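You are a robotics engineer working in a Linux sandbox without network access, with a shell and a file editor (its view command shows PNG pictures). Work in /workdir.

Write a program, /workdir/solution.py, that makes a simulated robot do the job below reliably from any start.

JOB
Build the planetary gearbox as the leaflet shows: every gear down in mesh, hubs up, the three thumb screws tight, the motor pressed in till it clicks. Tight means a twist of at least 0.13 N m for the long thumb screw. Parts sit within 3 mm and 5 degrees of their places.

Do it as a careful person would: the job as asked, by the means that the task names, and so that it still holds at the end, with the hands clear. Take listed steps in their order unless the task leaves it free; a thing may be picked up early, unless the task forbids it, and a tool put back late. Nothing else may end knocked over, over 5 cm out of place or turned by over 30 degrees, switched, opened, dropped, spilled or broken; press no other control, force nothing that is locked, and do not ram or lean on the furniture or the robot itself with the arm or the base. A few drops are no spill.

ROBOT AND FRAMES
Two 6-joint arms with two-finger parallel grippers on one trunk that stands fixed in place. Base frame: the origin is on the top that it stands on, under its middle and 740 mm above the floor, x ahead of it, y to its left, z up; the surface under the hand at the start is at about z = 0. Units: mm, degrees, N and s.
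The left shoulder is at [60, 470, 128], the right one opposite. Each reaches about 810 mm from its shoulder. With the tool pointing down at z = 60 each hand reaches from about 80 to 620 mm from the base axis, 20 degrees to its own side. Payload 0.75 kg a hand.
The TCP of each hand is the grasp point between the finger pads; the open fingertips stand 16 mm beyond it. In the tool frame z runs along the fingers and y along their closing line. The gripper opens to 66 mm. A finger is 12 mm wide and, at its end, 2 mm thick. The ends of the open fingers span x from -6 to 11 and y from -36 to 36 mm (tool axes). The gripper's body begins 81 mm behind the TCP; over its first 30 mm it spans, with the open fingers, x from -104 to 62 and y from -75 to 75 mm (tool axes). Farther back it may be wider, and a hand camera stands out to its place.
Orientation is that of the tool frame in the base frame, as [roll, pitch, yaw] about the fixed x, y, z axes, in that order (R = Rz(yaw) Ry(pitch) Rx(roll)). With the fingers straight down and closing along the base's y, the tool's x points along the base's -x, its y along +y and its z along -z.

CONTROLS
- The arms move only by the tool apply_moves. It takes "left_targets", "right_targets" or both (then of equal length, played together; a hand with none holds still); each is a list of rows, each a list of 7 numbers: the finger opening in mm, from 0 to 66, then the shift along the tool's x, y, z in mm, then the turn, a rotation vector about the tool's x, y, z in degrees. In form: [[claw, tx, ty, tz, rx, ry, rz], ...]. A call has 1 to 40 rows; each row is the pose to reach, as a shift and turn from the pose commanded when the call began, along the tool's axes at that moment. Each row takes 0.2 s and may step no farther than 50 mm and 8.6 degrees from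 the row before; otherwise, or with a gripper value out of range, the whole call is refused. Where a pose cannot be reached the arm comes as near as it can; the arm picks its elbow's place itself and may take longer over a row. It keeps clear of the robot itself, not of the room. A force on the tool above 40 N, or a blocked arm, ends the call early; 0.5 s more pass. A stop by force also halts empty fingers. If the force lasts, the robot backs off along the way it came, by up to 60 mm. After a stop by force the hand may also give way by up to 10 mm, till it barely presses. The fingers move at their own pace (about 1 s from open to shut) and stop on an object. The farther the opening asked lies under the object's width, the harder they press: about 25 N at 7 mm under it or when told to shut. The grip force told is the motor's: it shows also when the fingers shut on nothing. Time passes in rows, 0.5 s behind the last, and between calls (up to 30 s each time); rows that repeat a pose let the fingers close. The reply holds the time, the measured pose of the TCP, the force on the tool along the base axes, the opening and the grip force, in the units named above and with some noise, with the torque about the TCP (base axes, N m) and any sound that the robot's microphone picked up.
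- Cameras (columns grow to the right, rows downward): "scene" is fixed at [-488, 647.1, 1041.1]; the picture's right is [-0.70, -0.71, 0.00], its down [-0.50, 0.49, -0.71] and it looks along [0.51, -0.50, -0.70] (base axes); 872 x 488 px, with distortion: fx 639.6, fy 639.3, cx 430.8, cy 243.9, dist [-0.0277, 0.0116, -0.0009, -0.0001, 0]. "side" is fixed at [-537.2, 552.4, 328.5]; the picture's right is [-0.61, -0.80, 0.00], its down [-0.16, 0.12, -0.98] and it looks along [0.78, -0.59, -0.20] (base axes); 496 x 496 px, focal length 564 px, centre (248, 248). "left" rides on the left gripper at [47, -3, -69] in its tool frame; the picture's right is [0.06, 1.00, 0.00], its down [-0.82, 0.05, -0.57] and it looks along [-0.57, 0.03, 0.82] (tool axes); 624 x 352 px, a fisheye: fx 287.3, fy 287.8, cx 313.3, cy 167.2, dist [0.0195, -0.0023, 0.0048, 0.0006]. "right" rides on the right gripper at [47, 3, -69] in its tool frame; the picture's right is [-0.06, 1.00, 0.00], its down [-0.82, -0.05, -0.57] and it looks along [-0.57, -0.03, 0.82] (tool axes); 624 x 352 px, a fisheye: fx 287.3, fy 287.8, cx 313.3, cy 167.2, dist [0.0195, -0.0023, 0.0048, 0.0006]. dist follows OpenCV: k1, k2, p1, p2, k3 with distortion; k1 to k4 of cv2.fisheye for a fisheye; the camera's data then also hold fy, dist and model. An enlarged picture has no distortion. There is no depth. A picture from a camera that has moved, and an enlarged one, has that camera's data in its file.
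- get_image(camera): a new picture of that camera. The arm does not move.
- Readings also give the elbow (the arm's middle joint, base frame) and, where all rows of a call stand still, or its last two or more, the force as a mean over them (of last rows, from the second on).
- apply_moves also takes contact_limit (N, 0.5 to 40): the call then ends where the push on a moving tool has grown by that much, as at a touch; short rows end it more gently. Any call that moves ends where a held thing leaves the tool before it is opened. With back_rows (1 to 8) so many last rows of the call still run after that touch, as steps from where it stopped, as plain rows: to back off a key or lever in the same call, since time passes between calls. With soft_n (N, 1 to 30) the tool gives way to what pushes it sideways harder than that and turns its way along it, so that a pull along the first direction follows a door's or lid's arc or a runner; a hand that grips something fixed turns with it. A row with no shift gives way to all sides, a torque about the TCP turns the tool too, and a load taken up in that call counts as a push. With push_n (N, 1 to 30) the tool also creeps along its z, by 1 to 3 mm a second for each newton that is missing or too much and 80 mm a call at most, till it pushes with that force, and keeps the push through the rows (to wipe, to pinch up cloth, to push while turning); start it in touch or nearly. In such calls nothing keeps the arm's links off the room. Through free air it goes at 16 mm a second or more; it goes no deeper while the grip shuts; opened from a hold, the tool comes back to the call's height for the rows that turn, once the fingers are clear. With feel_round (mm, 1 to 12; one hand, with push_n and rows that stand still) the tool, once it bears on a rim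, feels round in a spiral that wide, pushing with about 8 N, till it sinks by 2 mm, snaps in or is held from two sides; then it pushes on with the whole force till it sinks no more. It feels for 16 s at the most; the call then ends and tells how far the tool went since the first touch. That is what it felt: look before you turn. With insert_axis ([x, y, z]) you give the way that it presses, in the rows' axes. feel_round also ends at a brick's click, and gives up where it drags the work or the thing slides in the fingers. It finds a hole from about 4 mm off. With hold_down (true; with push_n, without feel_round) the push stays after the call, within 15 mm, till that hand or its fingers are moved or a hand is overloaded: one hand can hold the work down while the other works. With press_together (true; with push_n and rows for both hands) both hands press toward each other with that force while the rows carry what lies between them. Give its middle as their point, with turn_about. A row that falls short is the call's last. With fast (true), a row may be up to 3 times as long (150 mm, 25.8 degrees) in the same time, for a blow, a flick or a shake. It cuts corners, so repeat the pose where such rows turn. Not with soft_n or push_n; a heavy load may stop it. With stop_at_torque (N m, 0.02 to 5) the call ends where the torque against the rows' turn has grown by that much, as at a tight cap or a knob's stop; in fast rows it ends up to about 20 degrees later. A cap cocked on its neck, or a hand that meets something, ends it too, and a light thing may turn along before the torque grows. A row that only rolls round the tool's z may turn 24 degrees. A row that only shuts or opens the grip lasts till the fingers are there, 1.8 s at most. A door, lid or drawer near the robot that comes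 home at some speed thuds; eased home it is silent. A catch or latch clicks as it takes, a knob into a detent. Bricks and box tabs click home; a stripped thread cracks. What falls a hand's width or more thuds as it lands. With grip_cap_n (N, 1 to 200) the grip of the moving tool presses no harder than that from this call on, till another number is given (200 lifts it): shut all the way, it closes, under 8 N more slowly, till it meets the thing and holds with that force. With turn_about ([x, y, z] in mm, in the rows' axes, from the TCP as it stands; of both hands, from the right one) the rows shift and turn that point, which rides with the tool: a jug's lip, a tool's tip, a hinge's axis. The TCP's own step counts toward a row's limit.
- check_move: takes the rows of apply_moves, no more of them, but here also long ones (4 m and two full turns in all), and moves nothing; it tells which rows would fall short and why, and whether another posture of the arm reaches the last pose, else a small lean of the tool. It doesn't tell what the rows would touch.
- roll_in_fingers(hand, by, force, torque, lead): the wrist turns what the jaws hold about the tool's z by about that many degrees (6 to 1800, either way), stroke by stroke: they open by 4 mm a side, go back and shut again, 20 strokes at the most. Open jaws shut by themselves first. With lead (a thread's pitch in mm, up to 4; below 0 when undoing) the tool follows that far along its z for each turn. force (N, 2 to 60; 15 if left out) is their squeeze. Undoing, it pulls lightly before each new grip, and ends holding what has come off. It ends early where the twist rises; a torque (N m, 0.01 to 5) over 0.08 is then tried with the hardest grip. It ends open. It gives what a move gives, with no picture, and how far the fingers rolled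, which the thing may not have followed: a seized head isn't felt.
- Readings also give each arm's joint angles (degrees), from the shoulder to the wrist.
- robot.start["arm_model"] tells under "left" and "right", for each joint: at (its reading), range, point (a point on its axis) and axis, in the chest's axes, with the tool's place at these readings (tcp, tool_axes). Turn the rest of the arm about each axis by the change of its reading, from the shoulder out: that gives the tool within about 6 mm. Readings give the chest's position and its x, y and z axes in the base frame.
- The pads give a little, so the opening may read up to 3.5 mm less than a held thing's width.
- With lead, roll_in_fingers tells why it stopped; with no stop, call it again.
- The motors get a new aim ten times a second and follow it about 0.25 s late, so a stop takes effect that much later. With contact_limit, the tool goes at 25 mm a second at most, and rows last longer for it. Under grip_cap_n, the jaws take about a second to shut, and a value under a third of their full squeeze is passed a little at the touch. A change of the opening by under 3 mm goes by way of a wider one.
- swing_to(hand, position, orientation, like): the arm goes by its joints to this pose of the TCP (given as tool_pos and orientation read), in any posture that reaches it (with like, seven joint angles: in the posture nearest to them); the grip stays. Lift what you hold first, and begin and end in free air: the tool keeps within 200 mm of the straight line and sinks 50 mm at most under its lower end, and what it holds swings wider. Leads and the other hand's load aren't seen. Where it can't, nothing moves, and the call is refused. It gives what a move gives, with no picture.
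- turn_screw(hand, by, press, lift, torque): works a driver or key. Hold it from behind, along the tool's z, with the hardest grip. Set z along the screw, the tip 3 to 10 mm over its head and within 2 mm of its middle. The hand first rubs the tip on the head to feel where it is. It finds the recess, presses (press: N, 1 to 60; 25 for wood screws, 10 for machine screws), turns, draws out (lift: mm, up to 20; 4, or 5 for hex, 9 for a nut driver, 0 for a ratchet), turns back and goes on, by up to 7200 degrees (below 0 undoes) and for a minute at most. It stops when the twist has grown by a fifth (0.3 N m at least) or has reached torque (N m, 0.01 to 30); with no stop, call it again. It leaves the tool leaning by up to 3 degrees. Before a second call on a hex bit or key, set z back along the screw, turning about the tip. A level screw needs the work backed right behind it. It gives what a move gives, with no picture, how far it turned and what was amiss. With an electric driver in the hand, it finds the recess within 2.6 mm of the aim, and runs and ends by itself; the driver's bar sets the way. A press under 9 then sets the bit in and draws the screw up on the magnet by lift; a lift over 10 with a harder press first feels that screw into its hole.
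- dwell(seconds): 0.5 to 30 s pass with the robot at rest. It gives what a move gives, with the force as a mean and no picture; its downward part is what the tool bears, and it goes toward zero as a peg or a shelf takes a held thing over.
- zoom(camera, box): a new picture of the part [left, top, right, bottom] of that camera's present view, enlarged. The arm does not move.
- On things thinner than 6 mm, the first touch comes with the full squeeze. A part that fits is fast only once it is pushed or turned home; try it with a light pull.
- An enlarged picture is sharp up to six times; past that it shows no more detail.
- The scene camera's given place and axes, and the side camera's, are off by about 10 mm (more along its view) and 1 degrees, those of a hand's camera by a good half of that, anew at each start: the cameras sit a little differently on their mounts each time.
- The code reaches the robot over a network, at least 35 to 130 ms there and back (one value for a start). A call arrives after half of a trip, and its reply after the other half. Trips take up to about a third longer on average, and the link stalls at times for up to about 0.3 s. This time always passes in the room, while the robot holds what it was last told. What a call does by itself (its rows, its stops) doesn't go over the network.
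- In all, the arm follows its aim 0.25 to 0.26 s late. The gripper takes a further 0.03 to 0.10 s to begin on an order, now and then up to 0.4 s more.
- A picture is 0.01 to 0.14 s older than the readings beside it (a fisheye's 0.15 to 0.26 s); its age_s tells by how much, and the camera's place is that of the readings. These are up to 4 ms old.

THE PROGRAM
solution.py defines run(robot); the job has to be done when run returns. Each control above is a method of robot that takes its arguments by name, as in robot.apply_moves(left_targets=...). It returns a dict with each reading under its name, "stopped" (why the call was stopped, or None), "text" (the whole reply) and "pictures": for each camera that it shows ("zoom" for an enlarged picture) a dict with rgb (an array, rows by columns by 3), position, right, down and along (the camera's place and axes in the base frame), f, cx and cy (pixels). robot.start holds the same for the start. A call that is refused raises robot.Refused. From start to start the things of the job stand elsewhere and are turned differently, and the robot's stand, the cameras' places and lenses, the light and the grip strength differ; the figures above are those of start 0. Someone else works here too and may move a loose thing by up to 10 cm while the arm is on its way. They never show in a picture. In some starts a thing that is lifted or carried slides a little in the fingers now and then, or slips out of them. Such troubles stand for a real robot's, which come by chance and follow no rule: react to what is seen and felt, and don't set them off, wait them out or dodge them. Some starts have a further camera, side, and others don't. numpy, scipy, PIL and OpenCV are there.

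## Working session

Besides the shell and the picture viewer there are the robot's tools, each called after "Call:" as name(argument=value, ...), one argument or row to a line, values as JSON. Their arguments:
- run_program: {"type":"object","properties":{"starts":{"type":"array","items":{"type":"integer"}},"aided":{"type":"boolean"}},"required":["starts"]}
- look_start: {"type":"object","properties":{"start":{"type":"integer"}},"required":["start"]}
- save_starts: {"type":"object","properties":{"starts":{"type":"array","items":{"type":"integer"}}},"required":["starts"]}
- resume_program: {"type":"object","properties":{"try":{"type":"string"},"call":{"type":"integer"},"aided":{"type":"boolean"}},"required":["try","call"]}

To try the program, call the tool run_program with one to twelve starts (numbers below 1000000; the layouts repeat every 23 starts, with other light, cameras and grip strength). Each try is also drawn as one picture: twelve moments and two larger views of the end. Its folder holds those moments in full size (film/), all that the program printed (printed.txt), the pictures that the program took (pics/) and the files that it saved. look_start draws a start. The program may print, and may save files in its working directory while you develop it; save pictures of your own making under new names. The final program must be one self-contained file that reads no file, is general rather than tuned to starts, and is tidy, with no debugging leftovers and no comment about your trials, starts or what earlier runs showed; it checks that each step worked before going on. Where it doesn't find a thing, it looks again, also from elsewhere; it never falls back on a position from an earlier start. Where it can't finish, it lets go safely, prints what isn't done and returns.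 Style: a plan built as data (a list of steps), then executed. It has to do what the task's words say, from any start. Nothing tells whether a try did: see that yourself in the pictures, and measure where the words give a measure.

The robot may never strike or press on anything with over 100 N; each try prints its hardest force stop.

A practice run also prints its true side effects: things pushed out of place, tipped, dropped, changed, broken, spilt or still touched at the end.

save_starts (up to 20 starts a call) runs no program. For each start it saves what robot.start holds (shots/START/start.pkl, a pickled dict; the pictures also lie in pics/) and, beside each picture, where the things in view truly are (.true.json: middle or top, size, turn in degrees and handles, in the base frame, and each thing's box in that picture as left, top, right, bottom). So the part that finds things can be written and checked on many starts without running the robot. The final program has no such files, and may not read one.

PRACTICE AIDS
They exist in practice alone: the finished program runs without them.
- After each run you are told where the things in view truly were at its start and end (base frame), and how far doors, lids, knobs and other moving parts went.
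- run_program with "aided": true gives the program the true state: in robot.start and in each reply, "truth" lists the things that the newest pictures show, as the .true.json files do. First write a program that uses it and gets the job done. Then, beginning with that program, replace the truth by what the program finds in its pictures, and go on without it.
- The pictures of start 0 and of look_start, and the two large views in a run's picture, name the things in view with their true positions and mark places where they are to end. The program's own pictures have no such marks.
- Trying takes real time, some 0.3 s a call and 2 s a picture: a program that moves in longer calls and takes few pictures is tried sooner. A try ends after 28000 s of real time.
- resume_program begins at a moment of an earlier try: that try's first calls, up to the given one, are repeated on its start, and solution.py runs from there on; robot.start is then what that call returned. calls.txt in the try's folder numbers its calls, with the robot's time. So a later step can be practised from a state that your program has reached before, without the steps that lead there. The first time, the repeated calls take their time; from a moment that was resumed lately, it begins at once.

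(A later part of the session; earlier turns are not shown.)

```bash
cd /workdir && wc -l src/*.py && cat dev/mock.py && cat src/00_head.py src/10_shape.py
```

```text
   98 src/00_head.py
  117 src/10_shape.py
  298 src/20_models.py
  279 src/30_view.py
  155 src/40_belief.py
  259 src/50_arm.py
  299 src/60_cell.py
  342 src/70_build.py
   37 src/80_plan.py
 1884 total
"""Kinematic stand-in, only to catch typos before a real try."""
import pickle,sys,types,numpy as np,os,cv2
from scipy.spatial.transform import Rotation as R
mod=types.ModuleType('sol'); sys.modules['sol']=mod; exec(compile(open('/workdir/solution.py').read(),'/workdir/solution.py','exec'),mod.__dict__)
class Robot:
    class Refused(Exception): pass
    def __init__(s):
        s.start=pickle.load(open('/workdir/shots/0/start.pkl','rb')); s.s={k:v for k,v in s.start.items() if k not in('arm_model',)}; s.s['pictures']={}
        s.M={d:np.linalg.inv(mod.read_pose(s.start,d))@mod.camera_pose(s.start['pictures'][d]) for d in('left','right')}
        s.ch={d:mod.Chain(mod.Belief(),s.start,d) for d in s.M}
    def done(s,side):
        c=s.ch[side]; c.q=c.inverse(mod.read_pose(s.s,side),c.q); s.s[side+'_joint angles']=np.degrees(np.insert(c.q,2,0)); return dict(s.s)
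    def apply_moves(s,**k):
        for side in ('left','right'):
            if side+'_targets' in k:
                rows=np.array(k[side+'_targets']); d=np.diff(np.vstack([np.zeros(7),rows])[:,1:],axis=0)
                assert len(rows)<=40 and np.linalg.norm(d[:,:3],axis=1).max()<50 and np.linalg.norm(d[:,3:5],axis=1).max()<8.7 and abs(d[:,5]).max()<24
                if not rows[:,4:6].any(): s.ch[side].q=s.ch[side].q+np.radians([0,0,0,0,0,rows[-1,6]*(-1 if side=='left' else 1)])
                s.s['stopped']='torque' if k.get('stop_at_torque',0)>.1 else None
                r=rows[-1]; Q=R.from_euler('xyz',s.s[side+'_orientation'],degrees=True); s.s[side+'_width']=min(66,r[0]+7)
                s.s[side+'_tool_pos']=list(s.s[side+'_tool_pos']+Q.apply(r[1:4])); s.s[side+'_orientation']=list((Q*R.from_rotvec(r[4:],degrees=True)).as_euler('xyz',degrees=True))
                return s.done(side)
    def swing_to(s,hand,position,orientation,like=None,**k):
        s.s['stopped']=None
        s.s[hand+'_tool_pos']=position; s.s[hand+'_orientation']=orientation; s.ch[hand].q=np.radians(like)[[0,1,3,4,5,6]]; return s.done(hand)
    def check_move(s,**k): return {'pictures':{}}
    def zoom(s,camera,box):
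        assert box[0]<box[2] and box[1]<box[3]
        C=mod.read_pose(s.s,camera)@s.M[camera]; p=pickle.load(open('/workdir/runs/008_start3/st_L00.pkl','rb'))
        return {'pictures':{'zoom':dict(rgb=p['rgb'],f=p['f'],cx=p['cx'],cy=p['cy'],position=C[:3,3],right=C[:3,0],down=C[:3,1],along=C[:3,2])}}
_l=mod.View.locate
def fake(self,shape,T,c,o=()):
    return mod.Fit(T,np.eye(6),.9,100)
mod.View.spot=lambda s,cam,o,l,m,t=():[(.9,cam[0,3]+20+25*i,cam[1,3]+l-40,0) for i in range(m)]
mod.Arm.lead=lambda s,q:s.bias
mod.RUN_DOWN=5; mod.View.locate=fake; mod.View.painted_share=lambda *a:1.
os.makedirs('/tmp/mock',exist_ok=True); os.chdir('/tmp/mock'); mod.run(Robot()); print('ok')
"""Builds the planetary gearbox of the leaflet with two arms and their hand cameras.

Every part is known as a wire model. Fitting these models to enlarged hand-camera pictures tells
where the parts lie, how a part sits in the fingers and how the arm's readings differ from the truth.
"""
import contextlib
import functools
import itertools
import math
from dataclasses import dataclass

import cv2
import numpy as np
from scipy.linalg import block_diag
from scipy.spatial import ConvexHull
from scipy.spatial.transform import Rotation

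inv = np.linalg.inv
norm = np.linalg.norm


# ---------------------------------------------------------------- rigid motions (mm, radians)

def turn(vector):
    return cv2.Rodrigues(np.asarray(vector, float))[0]


def turn_vector(R):
    return Rotation.from_matrix(R).as_rotvec()


def pose(R=None, p=(0, 0, 0)):
    T = np.eye(4)
    if R is not None:
        T[:3, :3] = R
    T[:3, 3] = p
    return T


def flat(x=0.0, y=0.0, z=0.0, yaw=0.0):
    """An upright pose; the yaw is in degrees."""
    return pose(turn([0, 0, math.radians(yaw)]), (x, y, z))


def yaw_of(T):
    return math.degrees(math.atan2(T[1, 0] - T[0, 1], T[0, 0] + T[1, 1]))


def upright(T):
    return flat(*T[:3, 3], yaw_of(T))


def tilt_of(T):
    return math.degrees(math.acos(min(1.0, max(-1.0, T[2, 2]))))


def wrap(angle, period=360.0):
    return (angle + period / 2) % period - period / 2


def twist(v):
    """The small motion with the shift v[:3] and the rotation vector v[3:]."""
    return pose(turn(v[3:]), v[:3])


def untwist(T):
    return np.r_[T[:3, 3], turn_vector(T[:3, :3])]


def carry(T, points):
    return np.asarray(points, float) @ T[:3, :3].T + T[:3, 3]


def polar(radius, degrees):
    return radius * math.cos(math.radians(degrees)), radius * math.sin(math.radians(degrees))


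def orientations(step, period):
    """Turns that come within about the step (degrees) of any way in which a thing of that period can lie."""
    for tilt in np.arange(0, 181, step):
        for azimuth in np.linspace(0, 360, max(1, round(360 * math.sin(math.radians(tilt)) / step)), endpoint=False):
            for spin in np.arange(0, period or 1, step):
                yield pose(Rotation.from_euler("ZYZ", (azimuth, tilt, spin), degrees=True).as_matrix())


def spread(shift, tilt, yaw):
    """A covariance for a small motion, from deviations in mm and degrees."""
    return np.diag(np.r_[np.broadcast_to(shift, 3), np.radians(np.broadcast_to(tilt, 2)), math.radians(yaw)] ** 2)


def adjoint(T):
    """Maps a small motion given in a frame into the frame in which that frame has the pose T."""
    R, (x, y, z) = T[:3, :3], T[:3, 3]
    A = np.zeros((6, 6))
    A[:3, :3] = A[3:, 3:] = R
    A[:3, 3:] = np.array([[0, -z, y], [z, 0, -x], [-y, x, 0]]) @ R
    return A


# ---------------------------------------------------------------- wire models

class Shape:
    """The edges of a part as points with tangents, and the simple solids that hide what lies behind them."""

    def __init__(self, spacing, period=0.0, colour=None):
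        self.spacing, self.period, self.colour = spacing, period, colour
        self.points, self.tangents, self.paint = np.zeros((0, 3)), np.zeros((0, 3)), np.zeros((0, 3))
        self.posts, self.tubes, self.blocks, self.folds = [], [], [], np.zeros((0, 4, 3))

    def add(self, points, tangents):
        self.points, self.tangents = np.vstack([self.points, points]), np.vstack([self.tangents, tangents])

    def circle(self, r, z, at=(0, 0), arc=(0, 360)):
        span = math.radians(arc[1] - arc[0])
        n = max(round(r * span / self.spacing), math.ceil(2.5 * span))
        a = math.radians(arc[0]) + span * (np.arange(n) + 0.5) / n
        self.add(np.c_[at[0] + r * np.cos(a), at[1] + r * np.sin(a), np.full(n, z)],
                  np.c_[-np.sin(a), np.cos(a), np.zeros(n)])

    def line(self, a, b):
        a, b = np.array(a, float), np.array(b, float)
        n = max(1, round(norm(b - a) / self.spacing))
        self.add(a + np.outer((np.arange(n) + 0.5) / n, b - a), np.tile((b - a) / norm(b - a), (n, 1)))

    def outline(self, corners, z):
        for a, b in zip(corners, [*corners[1:], corners[0]]):
            self.line([*a, z], [*b, z])

    def tube(self, r, z0, z1, bore=0.0, at=(0, 0), sides=True):
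        self.tubes.append((*at, bore, r, z0, z1))
        if sides:
            self.posts.append((*at, r, z0 + 0.6, z1 - 0.6))

    def block(self, corners):
        planes = ConvexHull(corners).equations
        self.blocks.append(planes[np.unique(planes.round(4), axis=0, return_index=True)[1]])

    def solid(self, corners, keep):
        """A block whose edges show only where they form its outline; keep says which points of them count."""
        self.block(corners)
        hull = ConvexHull(corners)
        for face, neighbours, plane in zip(hull.simplices, hull.neighbors, hull.equations[:, :3]):
            for k, other in enumerate(hull.equations[neighbours, :3]):
                if plane @ other < 0.9999 and tuple(plane) < tuple(other):
                    edge = Shape(self.spacing)
                    edge.line(*hull.points[np.delete(face, k)])
                    folds = [[[p, t, plane, other]] for p, t in zip(edge.points, edge.tangents) if keep(p)]
                    self.folds = np.vstack([self.folds, *folds])

    def prism(self, corners, z0, z1):
        self.block([[*c, z] for c in corners for z in (z0, z1)])

    def box(self, x0, x1, half, z0, z1):
        corners = [(x0, -half), (x1, -half), (x1, half), (x0, half)]
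        self.prism(corners, z0, z1)
        self.outline(corners, z0)
        self.outline(corners, z1)

    def painted(self, r, z, at=(0, 0), n=12):
        """Marks a ring of spots that show the part's colour."""
        self.paint = np.vstack([self.paint, [[*np.add(at, polar(r, 360 * (i + 0.5) / n)), z] for i in range(n)]])

    def edges(self, eye):
        """All edge points and their tangents, with the flanks of the round posts as seen from the eye."""
        facing = np.einsum("nk,nfk->nf", eye - self.folds[:, 0], self.folds[:, 2:]) > 0
        outline = self.folds[facing[:, 0] != facing[:, 1]]
        points, tangents = [self.points, outline[:, 0]], [self.tangents, outline[:, 1]]
        for x, y, r, z0, z1 in self.posts:
            away = math.hypot(eye[0] - x, eye[1] - y)
            n = max(1, round((z1 - z0) / self.spacing / 1.5))
            for side in (-1, 1):
                a = math.atan2(eye[1] - y, eye[0] - x) + side * math.acos(min(1.0, r / away))
                points.append(np.c_[np.full(n, x + r * math.cos(a)), np.full(n, y + r * math.sin(a)),
                                    z0 + (z1 - z0) * (np.arange(n) + 0.5) / n])
                tangents.append(np.tile([0, 0, 1.0], (n, 1)))
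        return np.vstack(points), np.vstack(tangents)

    def hides(self, points, eye, margin):
        """Which points the solids, grown by the margin, hide from the eye."""
        ray = eye - points
        ray[np.abs(ray) < 1e-9] = 1e-9
        hidden = np.zeros(len(points), bool)
        if self.tubes:
            x, y, bore, r, z0, z1 = np.array(self.tubes).T[:, :, None]
            ta, tb = (z0 - margin - points[:, 2]) / ray[:, 2], (z1 + margin - points[:, 2]) / ray[:, 2]
            t0, t1 = np.maximum(np.minimum(ta, tb), 0), np.minimum(np.maximum(ta, tb), 1)
            px, py, dx, dy = points[:, 0] - x, points[:, 1] - y, ray[:, 0], ray[:, 1]
            nearest = np.clip(-(px * dx + py * dy) / (dx * dx + dy * dy), t0, t1)
            least, first, last = (np.hypot(px + t * dx, py + t * dy) for t in (nearest, t0, t1))
            in_wall = (bore == 0) | (np.maximum(first, last) > bore - margin)
            hidden |= ((t0 < t1) & (least < r + margin) & in_wall).any(0)
        for planes in self.blocks:
            gap, rate = points @ planes[:, :3].T + planes[:, 3] - margin, ray @ planes[:, :3].T
            t = -gap / np.where(np.abs(rate) < 1e-9, 1e-9, rate)
            enter = np.where(rate < -1e-9, t, 0).max(1).clip(0)
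            hidden |= enter < np.where(rate >= -1e-9, t, 1).min(1).clip(None, 1)
        return hidden

    def depth(self, points):
        """How deep the deepest point lies in the solids; below zero, about how far the nearest is from them."""
        depths = [-(points @ planes[:, :3].T + planes[:, 3]).max(1) for planes in self.blocks]
        for x, y, bore, r, z0, z1 in self.tubes:
            away, z = np.hypot(points[:, 0] - x, points[:, 1] - y), points[:, 2]
            depths.append(np.min([r - away, away - (bore or -r), z - z0, z1 - z], axis=0))
        return np.max(depths)

    def room_to(self, other, T):
        """The room between this shape and another that has the pose T in its frame."""
        return -max(self.depth(carry(T, other.points)), other.depth(carry(inv(T), self.points)))

    def span(self, T):
        """The heights of its lowest and its highest point at that pose."""
        heights = carry(T, self.points)[:, 2]
        return heights.min(), heights.max()
```

```bash
cd /workdir && cat src/20_models.py src/30_view.py
```

```text
# ---------------------------------------------------------------- the parts (origin at the foot, z up)

THIRDS = (0, 120, 240)
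LEGS = [polar(48, a) for a in THIRDS]
PINS = [polar(24, a + 60) for a in THIRDS]
DOWN = pose(np.diag([-1.0, 1.0, -1.0]))
TIP, WRIST = np.array([2.5, 0.0, 16.0]), np.array([0.0, 0.0, -200.0])
BITE = 3.5          # how far the fingertips reach past the point that they hold
BOARD = 9.0         # the height of the boards that the parts lie on


def hue_band(middle, half, least_saturation):
    return lambda hue, saturation, value: ((np.abs(wrap(hue - middle)) < half) & (saturation > least_saturation)
                                           & (value > 0.05))


COLOURS = {"blue": hue_band(218, 22, 0.45), "green": hue_band(130, 35, 0.33), "orange": hue_band(24, 11, 0.55),
           "yellow": hue_band(51, 14, 0.38), "red": hue_band(2, 13, 0.5)}


def tips_at(x, y, z, yaw=0.0, lean=0.0):
    """The tool's pose with the fingers down and their tips at that point; a lean turns the camera's view downward."""
    return flat(x, y, z, yaw) @ pose(turn([0, math.radians(lean), 0])) @ DOWN @ pose(p=-TIP)


def turned(degrees, points):
    return [tuple(carry(flat(yaw=degrees), [x, y, 0])[:2]) for x, y in points]


def square(half, cut=0.0):
    corner = [(half, half - cut), (half - cut, half)] if cut else [(half, half)]
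    return [p for a in range(0, 360, 90) for p in turned(a, corner)]


def stand_shape():
    s = Shape(2.0, 360)
    for side in (-1, 1):
        s.line([side * 64.9, -65, 12.55], [side * 64.9, 65, 12.55])
        s.line([-60, side * 69.85, 12.55], [60, side * 69.85, 12.55])
    s.prism([(x, y) for x in (-64.9, 64.9) for y in (-69.85, 69.85)], 0, 12.55)
    s.circle(56.75, 34.75)
    s.tube(56.75, 31, 34.75, bore=7.9, sides=False)
    s.spacing = 1.2
    for r, z in ((18.73, 40), (18.73, 34.75), (14.15, 39.7), (14.15, 36.65), (7.93, 36.65)):
        s.circle(r, z)
    s.tube(18.73, 34.75, 39.2, bore=14.15, sides=False)
    s.spacing = 0.8
    for at in LEGS:
        s.circle(5.3, 34.75, at)
    return s


def bearing_shape():
    s = Shape(1.0)
    for r, z in ((14, 7.54), (13.46, 8), (11.92, 8), (8.01, 8), (6.47, 8), (5.93, 7.54), (14, 0.5)):
        s.circle(r, z)
    s.tube(14, 0, 7.54, bore=5.93)
    return s


def add_teeth(s):
    """The twelve teeth at the foot of a gear."""
    s.tube(9.6, 0.5, 8.53, sides=False)
    s.painted(8.6, 8.6)
    s.painted(7, 0)
    tooth = [[r, side * w, z] for r, w in ((9, 1.56), (11.83, 1.38), (13.6, 0.44)) for side in (-1, 1) for z in (1.85, 6.83)]
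    for a in range(0, 360, 30):
        ridge = carry(flat(yaw=a), [[9.7, -0.8, 8.53], [13.2, 0, 8.53], [9.7, 0.8, 8.53]])
        for start, end in zip(ridge, [*ridge[1:], carry(flat(yaw=30), ridge[0])]):
            s.line(start, end)
        s.circle(9.6, 0.5, arc=(a + 9, a + 21))
        s.solid(np.vstack([carry(flat(yaw=a), tooth), ridge]), lambda p: norm(p[:2]) > 10 and p[2] < 7.9)


def carrier_shape(top, colour):
    s = Shape(1.2, 120, colour)
    for z in (top, top - 5.4):
        s.circle(28.89, z)
        s.painted(18, z)
    s.tube(28.89, top - 5.4, top, sides=False)
    s.spacing = 0.6
    for at, height in [(at, 15.4) for at in PINS] + [((0, 0), 8.4)]:
        s.circle(2.1, top + height, at)
        s.circle(3.0, top + height - 1.38, at)
        s.tube(3.0, top, top + height - 1.38, at=at)
    return s


def blue_shape():
    s = carrier_shape(32.6, "blue")
    s.circle(5.9, 0.3)
    s.tube(5.9, 0.3, 27.2)
    return s


def green_shape():
    s = carrier_shape(24.6, "green")
    s.tube(7.5, 8.53, 19.2)
    s.circle(3.2, 0)
    add_teeth(s)
    return s


def ring_shape():
    s = Shape(1.3, 120, "orange")
    s.tube(42.49, 19.6, 28, bore=36, sides=False)
    s.painted(40.4, 28, n=24)
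    for a, at in zip(THIRDS, LEGS):
        s.circle(42.49, 28, arc=(a + 8, a + 112))
        s.circle(42.49, 19.6, arc=(a + 8, a + 112))
        s.circle(7.93, 28, at, arc=(a - 135, a + 135))
        s.circle(6.01, 28, at)
        s.circle(5.18, 27.33, at)
        s.circle(7.93, 3.2, at)
        s.tube(7.93, 3.2, 27, at=at)
    for a in range(5, 360, 10):
        s.circle(38.25, 28, arc=(a - 2, a + 2))
    return s


def gear_shape(height, mouth, bore, colour):
    s = Shape(0.6, 30, colour)
    for r, z in ((7.5, height - 0.5), (7.5, 8.53), (mouth, height), (bore, height + 0.9 * (bore - mouth) - 0.2)):
        s.circle(r, z)
    s.tube(7.5, 8.53, height - 0.5, bore=bore)
    s.painted(5.8, height)
    s.circle(3.2, 0)
    add_teeth(s)
    return s


def lid_shape():
    s = Shape(1.5, 360)
    edge = [p for a in THIRDS for p in turned(a, [(53, -6.83), (56.15, -2.95), (56.15, 2.95), (53, 6.83), polar(37.1, 60)])]
    s.outline(edge, 34.57)
    s.outline(edge, 27.22)
    s.prism(edge, 27.22, 34.57)
    for half, z in ((24.36, 45), (22.5, 45), (21.3, 43.77), (24.36, 34.57), (21.3, 34.57)):
        s.outline(square(half), z)
    for a in range(0, 360, 90):
        s.prism(turned(a, [(x, y) for x in (21.3, 24.36) for y in (-24.36, 24.36)]), 34.57, 43.77)
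    s.spacing = 1.0
    s.circle(11.39, 34.57)
    for at in LEGS:
        s.circle(3.28, 34.57, at)
        s.circle(8, 3, at)
        s.tube(8, 3, 27.22, at=at)
    return s


def screw_shape():
    s = Shape(0.6, 360 / 28)
    a = np.arange(112) * math.pi / 56
    r, rate = 8.76 + 0.27 * np.cos(28 * a), -0.27 * 28 * np.sin(28 * a)
    tangents = np.c_[rate * np.cos(a) - r * np.sin(a), rate * np.sin(a) + r * np.cos(a), 0 * a]
    for z in (107, 95):
        s.add(np.c_[r * np.cos(a), r * np.sin(a), 0 * a + z], tangents / norm(tangents, axis=1, keepdims=True))
    s.tube(8.5, 95, 107, sides=False)
    s.tube(3.0, 0.6, 90)
    s.spacing = 0.2
    s.circle(3.0, 0.6)
    s.spacing = 1.2
    return s


def motor_shape():
    s = Shape(1.2, 90)
    for z in (39.6, 31.75, 8.1, 0):
        s.outline(square(21, 4.4), z)
    s.prism(square(21, 4.4), 0, 39.6)
    s.spacing = 0.7
    s.circle(4.38, 39.6)
    for at in square(15.5):
        s.circle(2.7, 39.6, at)
    for r, z0, z1 in ((11, -2, 0), (2.5, -24, -2)):
        s.circle(r, z0)
        s.tube(r, z0, z1, sides=r < 5)
    return s


@functools.lru_cache(maxsize=64)
def finger_shape(opening):
    """The two fingers, in the tool's frame."""
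    s = Shape(1.2)
    for side in (-1, 1):
        def spot(x, y, z, slope=(0, 0), back=0):
            return [x + slope[0] * back, side * (opening / 2 + y + slope[1] * back), z - back]
        near, outer, far, notch = (8.33, 0.05, 16.2), (8.33, 1.77, 16.2), (-1.49, -0.08, 15.9), (2.02, 1.88, -1.34)
        s.line(spot(*near), spot(*far))
        for corner, slope, back in ((outer, (0.198, 0.444), 35), (far, (-0.364, 0.102), 45),
                                    (notch, (0.184, 0.108), 12), (notch, (-0.36, 0.1), 20)):
            s.line(spot(*corner), spot(*corner, slope, back))
        rails = ((near, (0.198, 0.102)), (outer, (0.198, 0.444)), (far, (-0.364, 0.102)), ((-1.49, 1.7, 15.9), (-0.364, 0.444)))
        s.block([spot(*corner, slope, back) for corner, slope in rails for back in (0, 75)])
    return s


def body_shape():
    """The gripper behind its fingers, in the tool's frame and a little too large: rail, camera, bracket and wrist."""
    s = Shape(10.0)
    for box in ((-40, 32, 80, -100, -66), (30, 66, 16, -100, -70), (-116, -40, 28, -140, -85), (-45, 45, 45, -245, -100)):
        s.box(*box)
    return s


BODY = body_shape()


@functools.lru_cache
def holder_shape(radius, top):
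    s = Shape(2.0)
    s.circle(radius, top)
    s.tube(radius, top - 45, top)
    return s


def top_view(circles=(), corners=(), colour=None, paint=0.0):
    """The outline by which a part is first spotted from above."""
    s = Shape(2.0, 90 if corners else 0, colour)
    for r in circles:
        s.circle(r, 0)
    if corners:
        s.outline(corners, 0)
    if colour:
        s.painted(paint, 0)
    return s


@dataclass
class Hold:
    """A way to hold a part: across its axis, or across a wall or a leg that stands away from it."""
    width: float
    z: float                    # of the fingertips over the foot, when they point down
    away: float = 0.0
    angles: range = range(0, 360, 15)
    sides: tuple = (0,)

    def grips(self, lean):
        """The tool's poses in the part's frame."""
        return [tips_at(*polar(self.away, a), self.z + BITE, a + side, lean) @ flat(z=BITE)
                for a in self.angles for side in self.sides]


@dataclass(eq=False)
class Kind:
    """What is known of a kind of part."""
    name: str
    count: int
    shape: Shape
    outline: Shape
    level: float                # of the outline, over the foot
    radius: float
    height: float
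    sure: float                 # the least score of a fit by which it counts as found
    holds: tuple = ()           # the usual one first
    leans: tuple = (0, 10, -10, 20)     # of a hand that can put it into its seat, the usual one first
    below: float = 0.0          # how far it reaches under its origin
    rests: float = 8.0          # the usual height of its origin over the table
    holder: tuple = ()          # the radius and the top of the tube or peg that keeps it upright

    @property
    def middle(self):
        return np.array([0, 0, (self.height - self.below) / 2])

    @property
    def size(self):
        return norm(self.shape.points - self.middle, axis=1).max()

    @property
    def draw(self):
        """How far it must be lifted to come off its holder."""
        return self.holder[1] + self.below if self.holder else 0.0


TEETH = Hold(27.2, 1.0)
LEG = Hold(16, 10, 48, range(0, 360, 120), (0, 180))
WIDE_LEANS = (0, 10, -10, 20, 30, 40, 50, 60)

STAND = Kind("stand", 1, stand_shape(), top_view((56.75, 18.7)), 34.75, 95, 40, 0.35, rests=0)
BEARING = Kind("bearing", 1, bearing_shape(), top_view((13.8, 12, 8, 6.2)), 8, 14, 8, 0.4, (Hold(28, 4.4),))
BLUE = Kind("blue carrier", 1, blue_shape(), top_view((28.9,), colour="blue", paint=15), 32.6, 29, 48, 0.48,
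            (Hold(57.8, 25),), WIDE_LEANS, holder=(12, 26))
GREEN = Kind("green carrier", 1, green_shape(), top_view((28.9,), colour="green", paint=15), 24.6, 29, 40, 0.48,
             (Hold(57.8, 19.6),), holder=(3, 8))
RING = Kind("ring gear", 2, ring_shape(), top_view((42.5,), colour="orange", paint=40), 28, 56, 28, 0.48,
            (Hold(8.5, 20.5, 38.3, range(60, 360, 120), (-90, 90)), LEG))
PLANET = Kind("planet gear", 6, gear_shape(17.5, 3.6, 3.2, "yellow"), top_view((7.45, 3.15), colour="yellow", paint=5.5),
              17.5, 13.6, 17.5, 0.38, (Hold(15, 10.8), TEETH))
SUN = Kind("sun gear", 1, gear_shape(30.3, 4.18, 2.71, "red"), top_view((7.45, 4), colour="red", paint=5.5),
           30.3, 13.6, 30.3, 0.38, (Hold(15, 20), TEETH))
LID = Kind("lid", 1, lid_shape(), top_view((11.4,), square(23.5)), 45, 56, 45, 0.45,
           (Hold(48.7, 36.5, angles=range(0, 360, 90)), LEG))
SCREW = Kind("thumb screw", 3, screw_shape(), top_view((8.8,)), 107, 9, 107, 0.4, (Hold(17.8, 93.8),), (-25, 50, 60, 70),
             rests=9, holder=(7.3, 45))
MOTOR = Kind("motor", 1, motor_shape(), top_view((4.4,), square(21, 4.4)), 39.6, 27, 39.6, 0.5,
             (Hold(42, 27, angles=range(0, 360, 90)),), WIDE_LEANS, below=24, rests=35, holder=(15, 0))
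LOOSE = (BLUE, GREEN, RING, PLANET, SUN, LID, MOTOR, SCREW, BEARING)

# ---------------------------------------------------------------- fitting models to a picture

@dataclass
class Fit:
    """A part's pose in the camera's frame, with what the picture tells about a small motion of the part."""
    T: np.ndarray
    information: np.ndarray
    score: float
    count: int

    def beats(self, least):
        return self.count >= 30 and self.score > least


class View:
    """One undistorted picture, with its edge and colour maps."""

    def __init__(self, picture):
        self.f, self.centre = picture["f"], np.array([picture["cx"], picture["cy"]])
        self.rgb = picture["rgb"].astype(np.float32)
        self.size = np.array(self.rgb.shape[1::-1])
        self.tensor = self._edge_tensor(self.rgb)
        self._coarse, self._colours = {}, {}

    @staticmethod
    def _edge_tensor(rgb, blur=0.9):
        """Gradients of brightness and colour, scaled so that a faint but clear edge has a strength near one."""
        smooth = cv2.GaussianBlur(rgb, (0, 0), blur)
        level = cv2.GaussianBlur(rgb.mean(2), (0, 0), 8) + 25
        mix = np.float32([[0.33, 0.34, 0.33], [0.5, -0.5, 0], [0.25, 0.25, -0.5]])
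        channels = smooth @ mix.T
        gx, gy = (cv2.Scharr(channels, -1, *d, scale=1 / 32) / level[..., None] for d in ((1, 0), (0, 1)))
        tensor = np.dstack([(gx * gx).sum(2), (gx * gy).sum(2), (gy * gy).sum(2)])
        grain = math.sqrt(np.median(tensor[::3, ::3, 0] + tensor[::3, ::3, 2]))
        return tensor / max(2.5 * grain, 0.012) ** 2

    @staticmethod
    def _across(tensor, nx, ny):
        """The strength of an edge across the direction (nx, ny), and the share of the gradient in it."""
        along = tensor[..., 0] * nx * nx + 2 * tensor[..., 1] * nx * ny + tensor[..., 2] * ny * ny
        along = np.maximum(along, 0)
        return np.sqrt(along), along / (tensor[..., 0] + tensor[..., 2] + 1e-9)

    def coarse(self, step):
        """For eight directions, how much of an edge lies near each pixel of the picture shrunk by the step."""
        if step not in self._coarse:
            small = cv2.resize(self.rgb, None, fx=1 / step, fy=1 / step, interpolation=cv2.INTER_AREA)
            tensor, maps = self._edge_tensor(small, 0.5), []
            for a in np.arange(8) * math.pi / 8:
                strength, share = self._across(tensor, math.cos(a), math.sin(a))
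                maps.append(cv2.GaussianBlur(strength / (strength + 2.5) * share ** 4, (0, 0), 0.8))
            self._coarse[step] = np.array(maps, np.float32)
        return self._coarse[step]

    def colour(self, name):
        """Where the picture shows that colour, from 0 to 1."""
        if name not in self._colours:
            hue, saturation, value = cv2.split(cv2.cvtColor(cv2.GaussianBlur(self.rgb, (0, 0), 1) / 255, cv2.COLOR_RGB2HSV))
            self._colours[name] = COLOURS[name](hue, saturation, value).astype(np.float32)
        return self._colours[name]

    def project(self, points):
        return points[..., :2] / np.maximum(points[..., 2:], 1.0) * self.f + self.centre

    def inside(self, pixels, border=3):
        return ((pixels > border) & (pixels < self.size - 1 - border)).all(-1)

    def ray(self, pixel):
        return np.r_[(np.asarray(pixel) - self.centre) / self.f, 1.0]

    def unhidden(self, shape, T, points, others, margin=0.5):
        """Which of the shape's points neither it nor the other things (shape, pose) hide."""
        clear = ~shape.hides(points, inv(T)[:3, 3], -0.12)
        for other, place, *grown in others:
            back = inv(place)
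            clear[clear] = ~other.hides(carry(back @ T, points[clear]), back[:3, 3], grown[0] if grown else margin)
        return clear

    def normals(self, T, points, tangents):
        """Pixels and unit normals of edge points, and how long a unit of their tangents appears."""
        inner = carry(T, points)
        pixels = self.project(inner)
        along = (self.project(inner + 0.1 * tangents @ T[:3, :3].T) - pixels) * inner[:, 2:] / (0.1 * self.f)
        length = norm(along, axis=1) + 1e-9
        return pixels, np.c_[-along[:, 1], along[:, 0]] / length[:, None], length

    def samples(self, shape, T, others, border=3):
        """The edge points of the shape that show in the picture: their indices, the points and the tangents."""
        points, tangents = shape.edges(inv(T)[:3, 3])
        pixels, _, length = self.normals(T, points, tangents)
        keep = np.flatnonzero(self.inside(pixels, border) & (length > 0.2) & (carry(T, points)[:, 2] > 20))
        keep = keep[self.unhidden(shape, T, points[keep], others)]
        return keep, points[keep], tangents[keep]

    def candidates(self, pixels, normals, reach):
        """The edges along each normal: their offsets in pixels and their weights."""
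        steps = np.arange(-reach - 1, reach + 1.1, 0.7)
        spots = pixels[:, None] + steps[:, None] * normals[:, None]
        side = np.c_[normals[:, 1], -normals[:, 0]][:, None]
        tensor = sum(cv2.remap(self.tensor, (spots + k * side).astype(np.float32), None, cv2.INTER_LINEAR)
                     for k in (-1.2, 0, 1.2)) / 3
        strength, share = self._across(tensor, normals[:, :1], normals[:, 1:])
        before, here, after = strength[:, :-2], strength[:, 1:-1], strength[:, 2:]
        weight = ((here > before) & (here >= after)) * here ** 2 / (here ** 2 + 1.5) * share[:, 1:-1] ** 4
        weight *= 0.75 + 0.25 * here / (here + 6)
        offset = steps[1:-1] + 0.35 * (before - after) / np.minimum(before - 2 * here + after, -1e-9)
        best = np.argsort(-weight, axis=1)[:, :max(3, int(reach) // 2 + 1)]
        return np.take_along_axis(offset, best, 1).clip(-99, 99), np.take_along_axis(weight, best, 1)

    def slopes(self, T, points, normals):
        """How far each point moves along its normal (pixels) for a small motion of the part in its own frame."""
        inner = carry(T, points)
        depth = inner[:, 2:]
        push = np.c_[normals, -(normals * inner[:, :2]).sum(1, keepdims=True) / depth] * self.f / depth @ T[:3, :3]
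        return np.c_[push, np.cross(points, push)]

    def fit(self, shape, T, covariance, others=(), start=None, reaches=(9, 4, 3)):
        """Draws the model onto the edges. T and the covariance (of a motion in the part's frame) are the prior."""
        prior, stiffness = T, inv(covariance)
        T = T if start is None else start
        information, score, points = np.zeros((6, 6)), 0.0, ()
        for reach in reaches:
            _, points, tangents = self.samples(shape, T, others)
            if len(points) < 12:
                return Fit(T, np.zeros((6, 6)), 0.0, len(points))
            pixels, normals, _ = self.normals(T, points, tangents)
            offset, weight = self.candidates(pixels, normals, reach)
            J = self.slopes(T, points, normals)
            base = untwist(inv(prior) @ T)
            worth = min(1.0, 150 / len(points))
            moves = self._starts(J, covariance, reach) if reach > 4 else np.zeros((1, 6))
            for width in np.geomspace(max(reach / 4, 1.0), 0.8, 7):
                miss = offset - (moves @ J.T)[..., None]
                near = weight * np.exp(-0.5 * (miss / width) ** 2)
                total = near.sum(2)
                trust = worth / (total + 0.15) / (1.2 * width) ** 2
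                H = np.einsum("kn,ni,nj->kij", trust * total, J, J, optimize=True)
                pull = (trust * (near * miss).sum(2)) @ J - (base + moves) @ stiffness
                moves = moves + np.linalg.solve(H + stiffness, pull[..., None])[..., 0]
            scores = (weight * np.exp(-0.5 * (offset - (moves @ J.T)[..., None]) ** 2)).max(2).mean(1)
            cost = 0.5 * ((base + moves) @ stiffness * (base + moves)).sum(1)
            best = np.argmax(scores - 0.004 * cost)
            T, information, score = T @ twist(moves[best]), H[best], scores[best]
        return Fit(T, information, float(score), len(points))

    @staticmethod
    def _starts(J, covariance, reach, count=20):
        """First guesses, spread over the motions that the prior allows and that stay within the reach."""
        allowed = inv(inv(covariance) + J.T @ J / len(J) / (0.3 * reach) ** 2)
        draws = np.random.default_rng(0).standard_normal((count, 6)) @ np.linalg.cholesky((allowed + allowed.T) / 2).T
        return np.vstack([np.zeros(6), draws, -draws])

    def slide(self, shape, guesses, reach, others=(), step=2, keep=3):
        """Slides each guessed pose over the picture by up to the reach (pixels); gives the best matches."""
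        r = max(1, int(reach / step))
        maps = np.pad(self.coarse(step), ((0, 0), (2 * r + 2, 2 * r + 2), (2 * r + 2, 2 * r + 2)))
        found = []
        for T in guesses:
            _, points, tangents = self.samples(shape, T, others, border=-reach)
            if len(points) < 12:
                continue
            thin = max(1, len(points) // 220)
            pixels, normals, _ = self.normals(T, points[::thin], tangents[::thin])
            bins = np.rint(np.arctan2(normals[:, 1], normals[:, 0]) * 8 / math.pi).astype(int) % 8
            cells = np.rint((pixels + 0.5) / step - 0.5).astype(int) + r + 2
            cells = cells.clip(0, np.array(maps.shape[:0:-1]) - 2 * r - 1)
            total = sum(maps[b, y:y + 2 * r + 1, x:x + 2 * r + 1] for b, (x, y) in zip(bins, cells)) / len(bins)
            middle = carry(T, points.mean(0))
            for _ in range(2):
                y, x = np.unravel_index(total.argmax(), total.shape)
                shift = np.r_[(np.array([x, y]) - r) * step * middle[2] / self.f, 0]
                found.append((float(total[y, x]), pose(p=shift) @ T))
                total[max(0, y - 3):y + 4, max(0, x - 3):x + 4] = 0
        return [T for _, T in sorted(found, key=lambda item: -item[0])[:keep]]

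    def locate(self, shape, T, covariance, others=()):
        """Fits the model where the prior allows it to be, after a coarse search if that is a wide region."""
        middle = shape.points.mean(0)
        size = norm(shape.points - middle, axis=1).mean()
        seen = carry(T, middle)
        if seen[2] < 30:
            return Fit(T, np.zeros((6, 6)), 0.0, 0)
        pixels = size * self.f / seen[2]
        move = adjoint(pose(T[:3, :3]) @ pose(p=-middle))[:3]
        shifts, ray = move @ covariance @ move.T, seen / norm(seen)
        across = np.eye(3) - np.outer(ray, ray)
        reach = 3 * math.sqrt(np.linalg.eigvalsh(across @ shifts @ across)[-1]) * self.f / seen[2]
        depth = min(0.2, 2.5 * math.sqrt(ray @ shifts @ ray) / norm(seen))
        spin = min(2.5 * math.sqrt(covariance[5, 5]), math.radians(shape.period) / 2)
        if max(reach, pixels * depth, pixels * spin) < 10:
            return self.fit(shape, T, covariance, others)
        step = int(np.clip(round(pixels / 45), 1, 4))
        grain = 3.0 * step / pixels
        spins = np.linspace(-spin, spin, 2 * round(spin / min(grain, math.radians(shape.period or 360) / 5)) + 1)
        scales = np.linspace(-depth, depth, 2 * round(depth / grain) + 1)
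        guesses = [pose(p=seen * (scale - scales.mean())) @ T @ pose(turn([0, 0, a - spins.mean()]))
                   for a in spins for scale in scales]
        starts = self.slide(shape, guesses, min(max(reach, 3 * step), 220), others, step, keep=5)
        fits = [self.fit(shape, T, covariance, others, G, reaches=(12, 7, 4, 3)) for G in starts]
        return max(fits, key=lambda fit: fit.score, default=Fit(T, np.zeros((6, 6)), 0.0, 0))

    def painted_share(self, shape, T, others):
        """The share of the shape's visible spots that show its colour."""
        if not shape.colour:
            return 1.0
        pixels = self.project(carry(T, shape.paint))
        x, y = pixels[self.inside(pixels) & self.unhidden(shape, T, shape.paint, others)].round().astype(int).T
        return float(self.colour(shape.colour)[y, x].mean()) if len(x) > 2 else 1.0

    def search(self, shape, guesses, size, others):
        """Fits the model of a thing of that size which may have any of the guessed poses, or lie about its size beside them."""
        scale = min(1.0, 45 * guesses[0][2, 3] / (size * self.f))
        cx, cy = (self.centre + 0.5) * scale - 0.5
        small = View({"rgb": cv2.resize(self.rgb, None, fx=scale, fy=scale, interpolation=cv2.INTER_AREA),
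                      "f": self.f * scale, "cx": cx, "cy": cy})
        starts = small.slide(shape, guesses, 45, others, step=2, keep=30)
        for view, keep in ((small, 6), (self, 1)):
            fits = [view.fit(shape, T, spread(size / 8, 7, 7), others, reaches=(12, 7, 4, 3)) for T in starts]
            fits = sorted(fits, key=lambda fit: -fit.score * min(1.0, fit.count / 100))[:keep]
            starts = [fit.T for fit in fits]
        return fits[0] if fits else Fit(guesses[0], np.zeros((6, 6)), 0.0, 0)


class Plan(View):
    """A picture laid flat at some height, one pixel a millimetre, without the things (shape, pose) that are known."""

    SIDE, PAD = 520, 62

    def __init__(self, view, camera, level, known):
        free = np.ones(view.rgb.shape[:2], np.float32)
        for shape, T in known:
            corners = cv2.convexHull(view.project(carry(T, shape.points)).clip(-9999, 9999).astype(np.int32))
            cv2.fillConvexPoly(free, corners, 0)
            cv2.polylines(free, [corners], True, 0, 5)
        self.corner = camera[:2, 3] + camera[:2, 2] * (level - camera[2, 3]) / camera[2, 2] - self.SIDE / 2
        lens = np.array([[view.f, 0, view.centre[0]], [0, view.f, view.centre[1]], [0, 0, 1]])
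        H = lens @ inv(camera)[:3] @ np.array([[1, 0, self.corner[0]], [0, 1, self.corner[1]], [0, 0, level], [0, 0, 1]])
        size = (self.SIDE, self.SIDE)
        self.shown = cv2.warpPerspective(free, H, size, flags=cv2.WARP_INVERSE_MAP)
        rgb = cv2.warpPerspective(cv2.GaussianBlur(view.rgb, (0, 0), 0.7), H, size,
                                  flags=cv2.INTER_LINEAR | cv2.WARP_INVERSE_MAP, borderMode=cv2.BORDER_REFLECT)
        super().__init__({"rgb": rgb, "f": 1, "cx": 0, "cy": 0})

    def peaks(self, scores, most, apart):
        """The best scores with their pixels."""
        for _ in range(most):
            y, x = np.unravel_index(scores.argmax(), scores.shape)
            yield float(scores[y, x]), x, y
            cv2.circle(scores, (int(x), int(y)), int(apart), 0, -1)

    def spot(self, outline, most):
        """Where that outline may lie: a list of (score, x, y, yaw)."""
        side, pad = self.SIDE, self.PAD
        widen = np.ones((3, 3) if norm(outline.points, axis=1).max() > 20 else (1, 1))
        maps = np.pad([cv2.dilate(m, widen) * self.shown for m in self.coarse(1)], ((0, 0), (pad, pad), (pad, pad)))

        def mean_at(layers, points):
            return sum(m[y:y + side, x:x + side] for m, (x, y) in zip(layers, np.rint(points[:, :2]).astype(int) + pad)) / len(points)

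        yaws, scores = np.arange(0, max(outline.period, 1), 6), []
        for yaw in yaws:
            tangents = carry(flat(yaw=yaw), outline.tangents)
            bins = np.rint(np.arctan2(tangents[:, 0], -tangents[:, 1]) * 8 / math.pi).astype(int) % 8
            scores.append(mean_at((maps[b] for b in bins), carry(flat(yaw=yaw), outline.points)))
        best = np.max(scores, axis=0)
        if outline.colour:
            best *= mean_at(itertools.repeat(np.pad(self.colour(outline.colour) * self.shown, pad)), outline.paint)
        return [(score, *(self.corner + (x, y)), float(yaws[np.argmax([s[y, x] for s in scores])]))
                for score, x, y in self.peaks(best, most, 16)]

    def heaps(self, colour, size, most):
        """Where something of that size and colour may lie: a list of (score, x, y). Without a colour, edges that cross count."""
        if colour:
            scores = cv2.GaussianBlur(self.colour(colour) * self.shown, (0, 0), 0.6 * size)
        else:
            maps = np.array([cv2.GaussianBlur(m * self.shown, (0, 0), 0.5 * size) for m in self.coarse(1)])
            scores = np.sort(maps, axis=0)[:5].sum(0)
        return [(score, *(self.corner + (x, y))) for score, x, y in self.peaks(scores, most, 1.5 * size)]
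```

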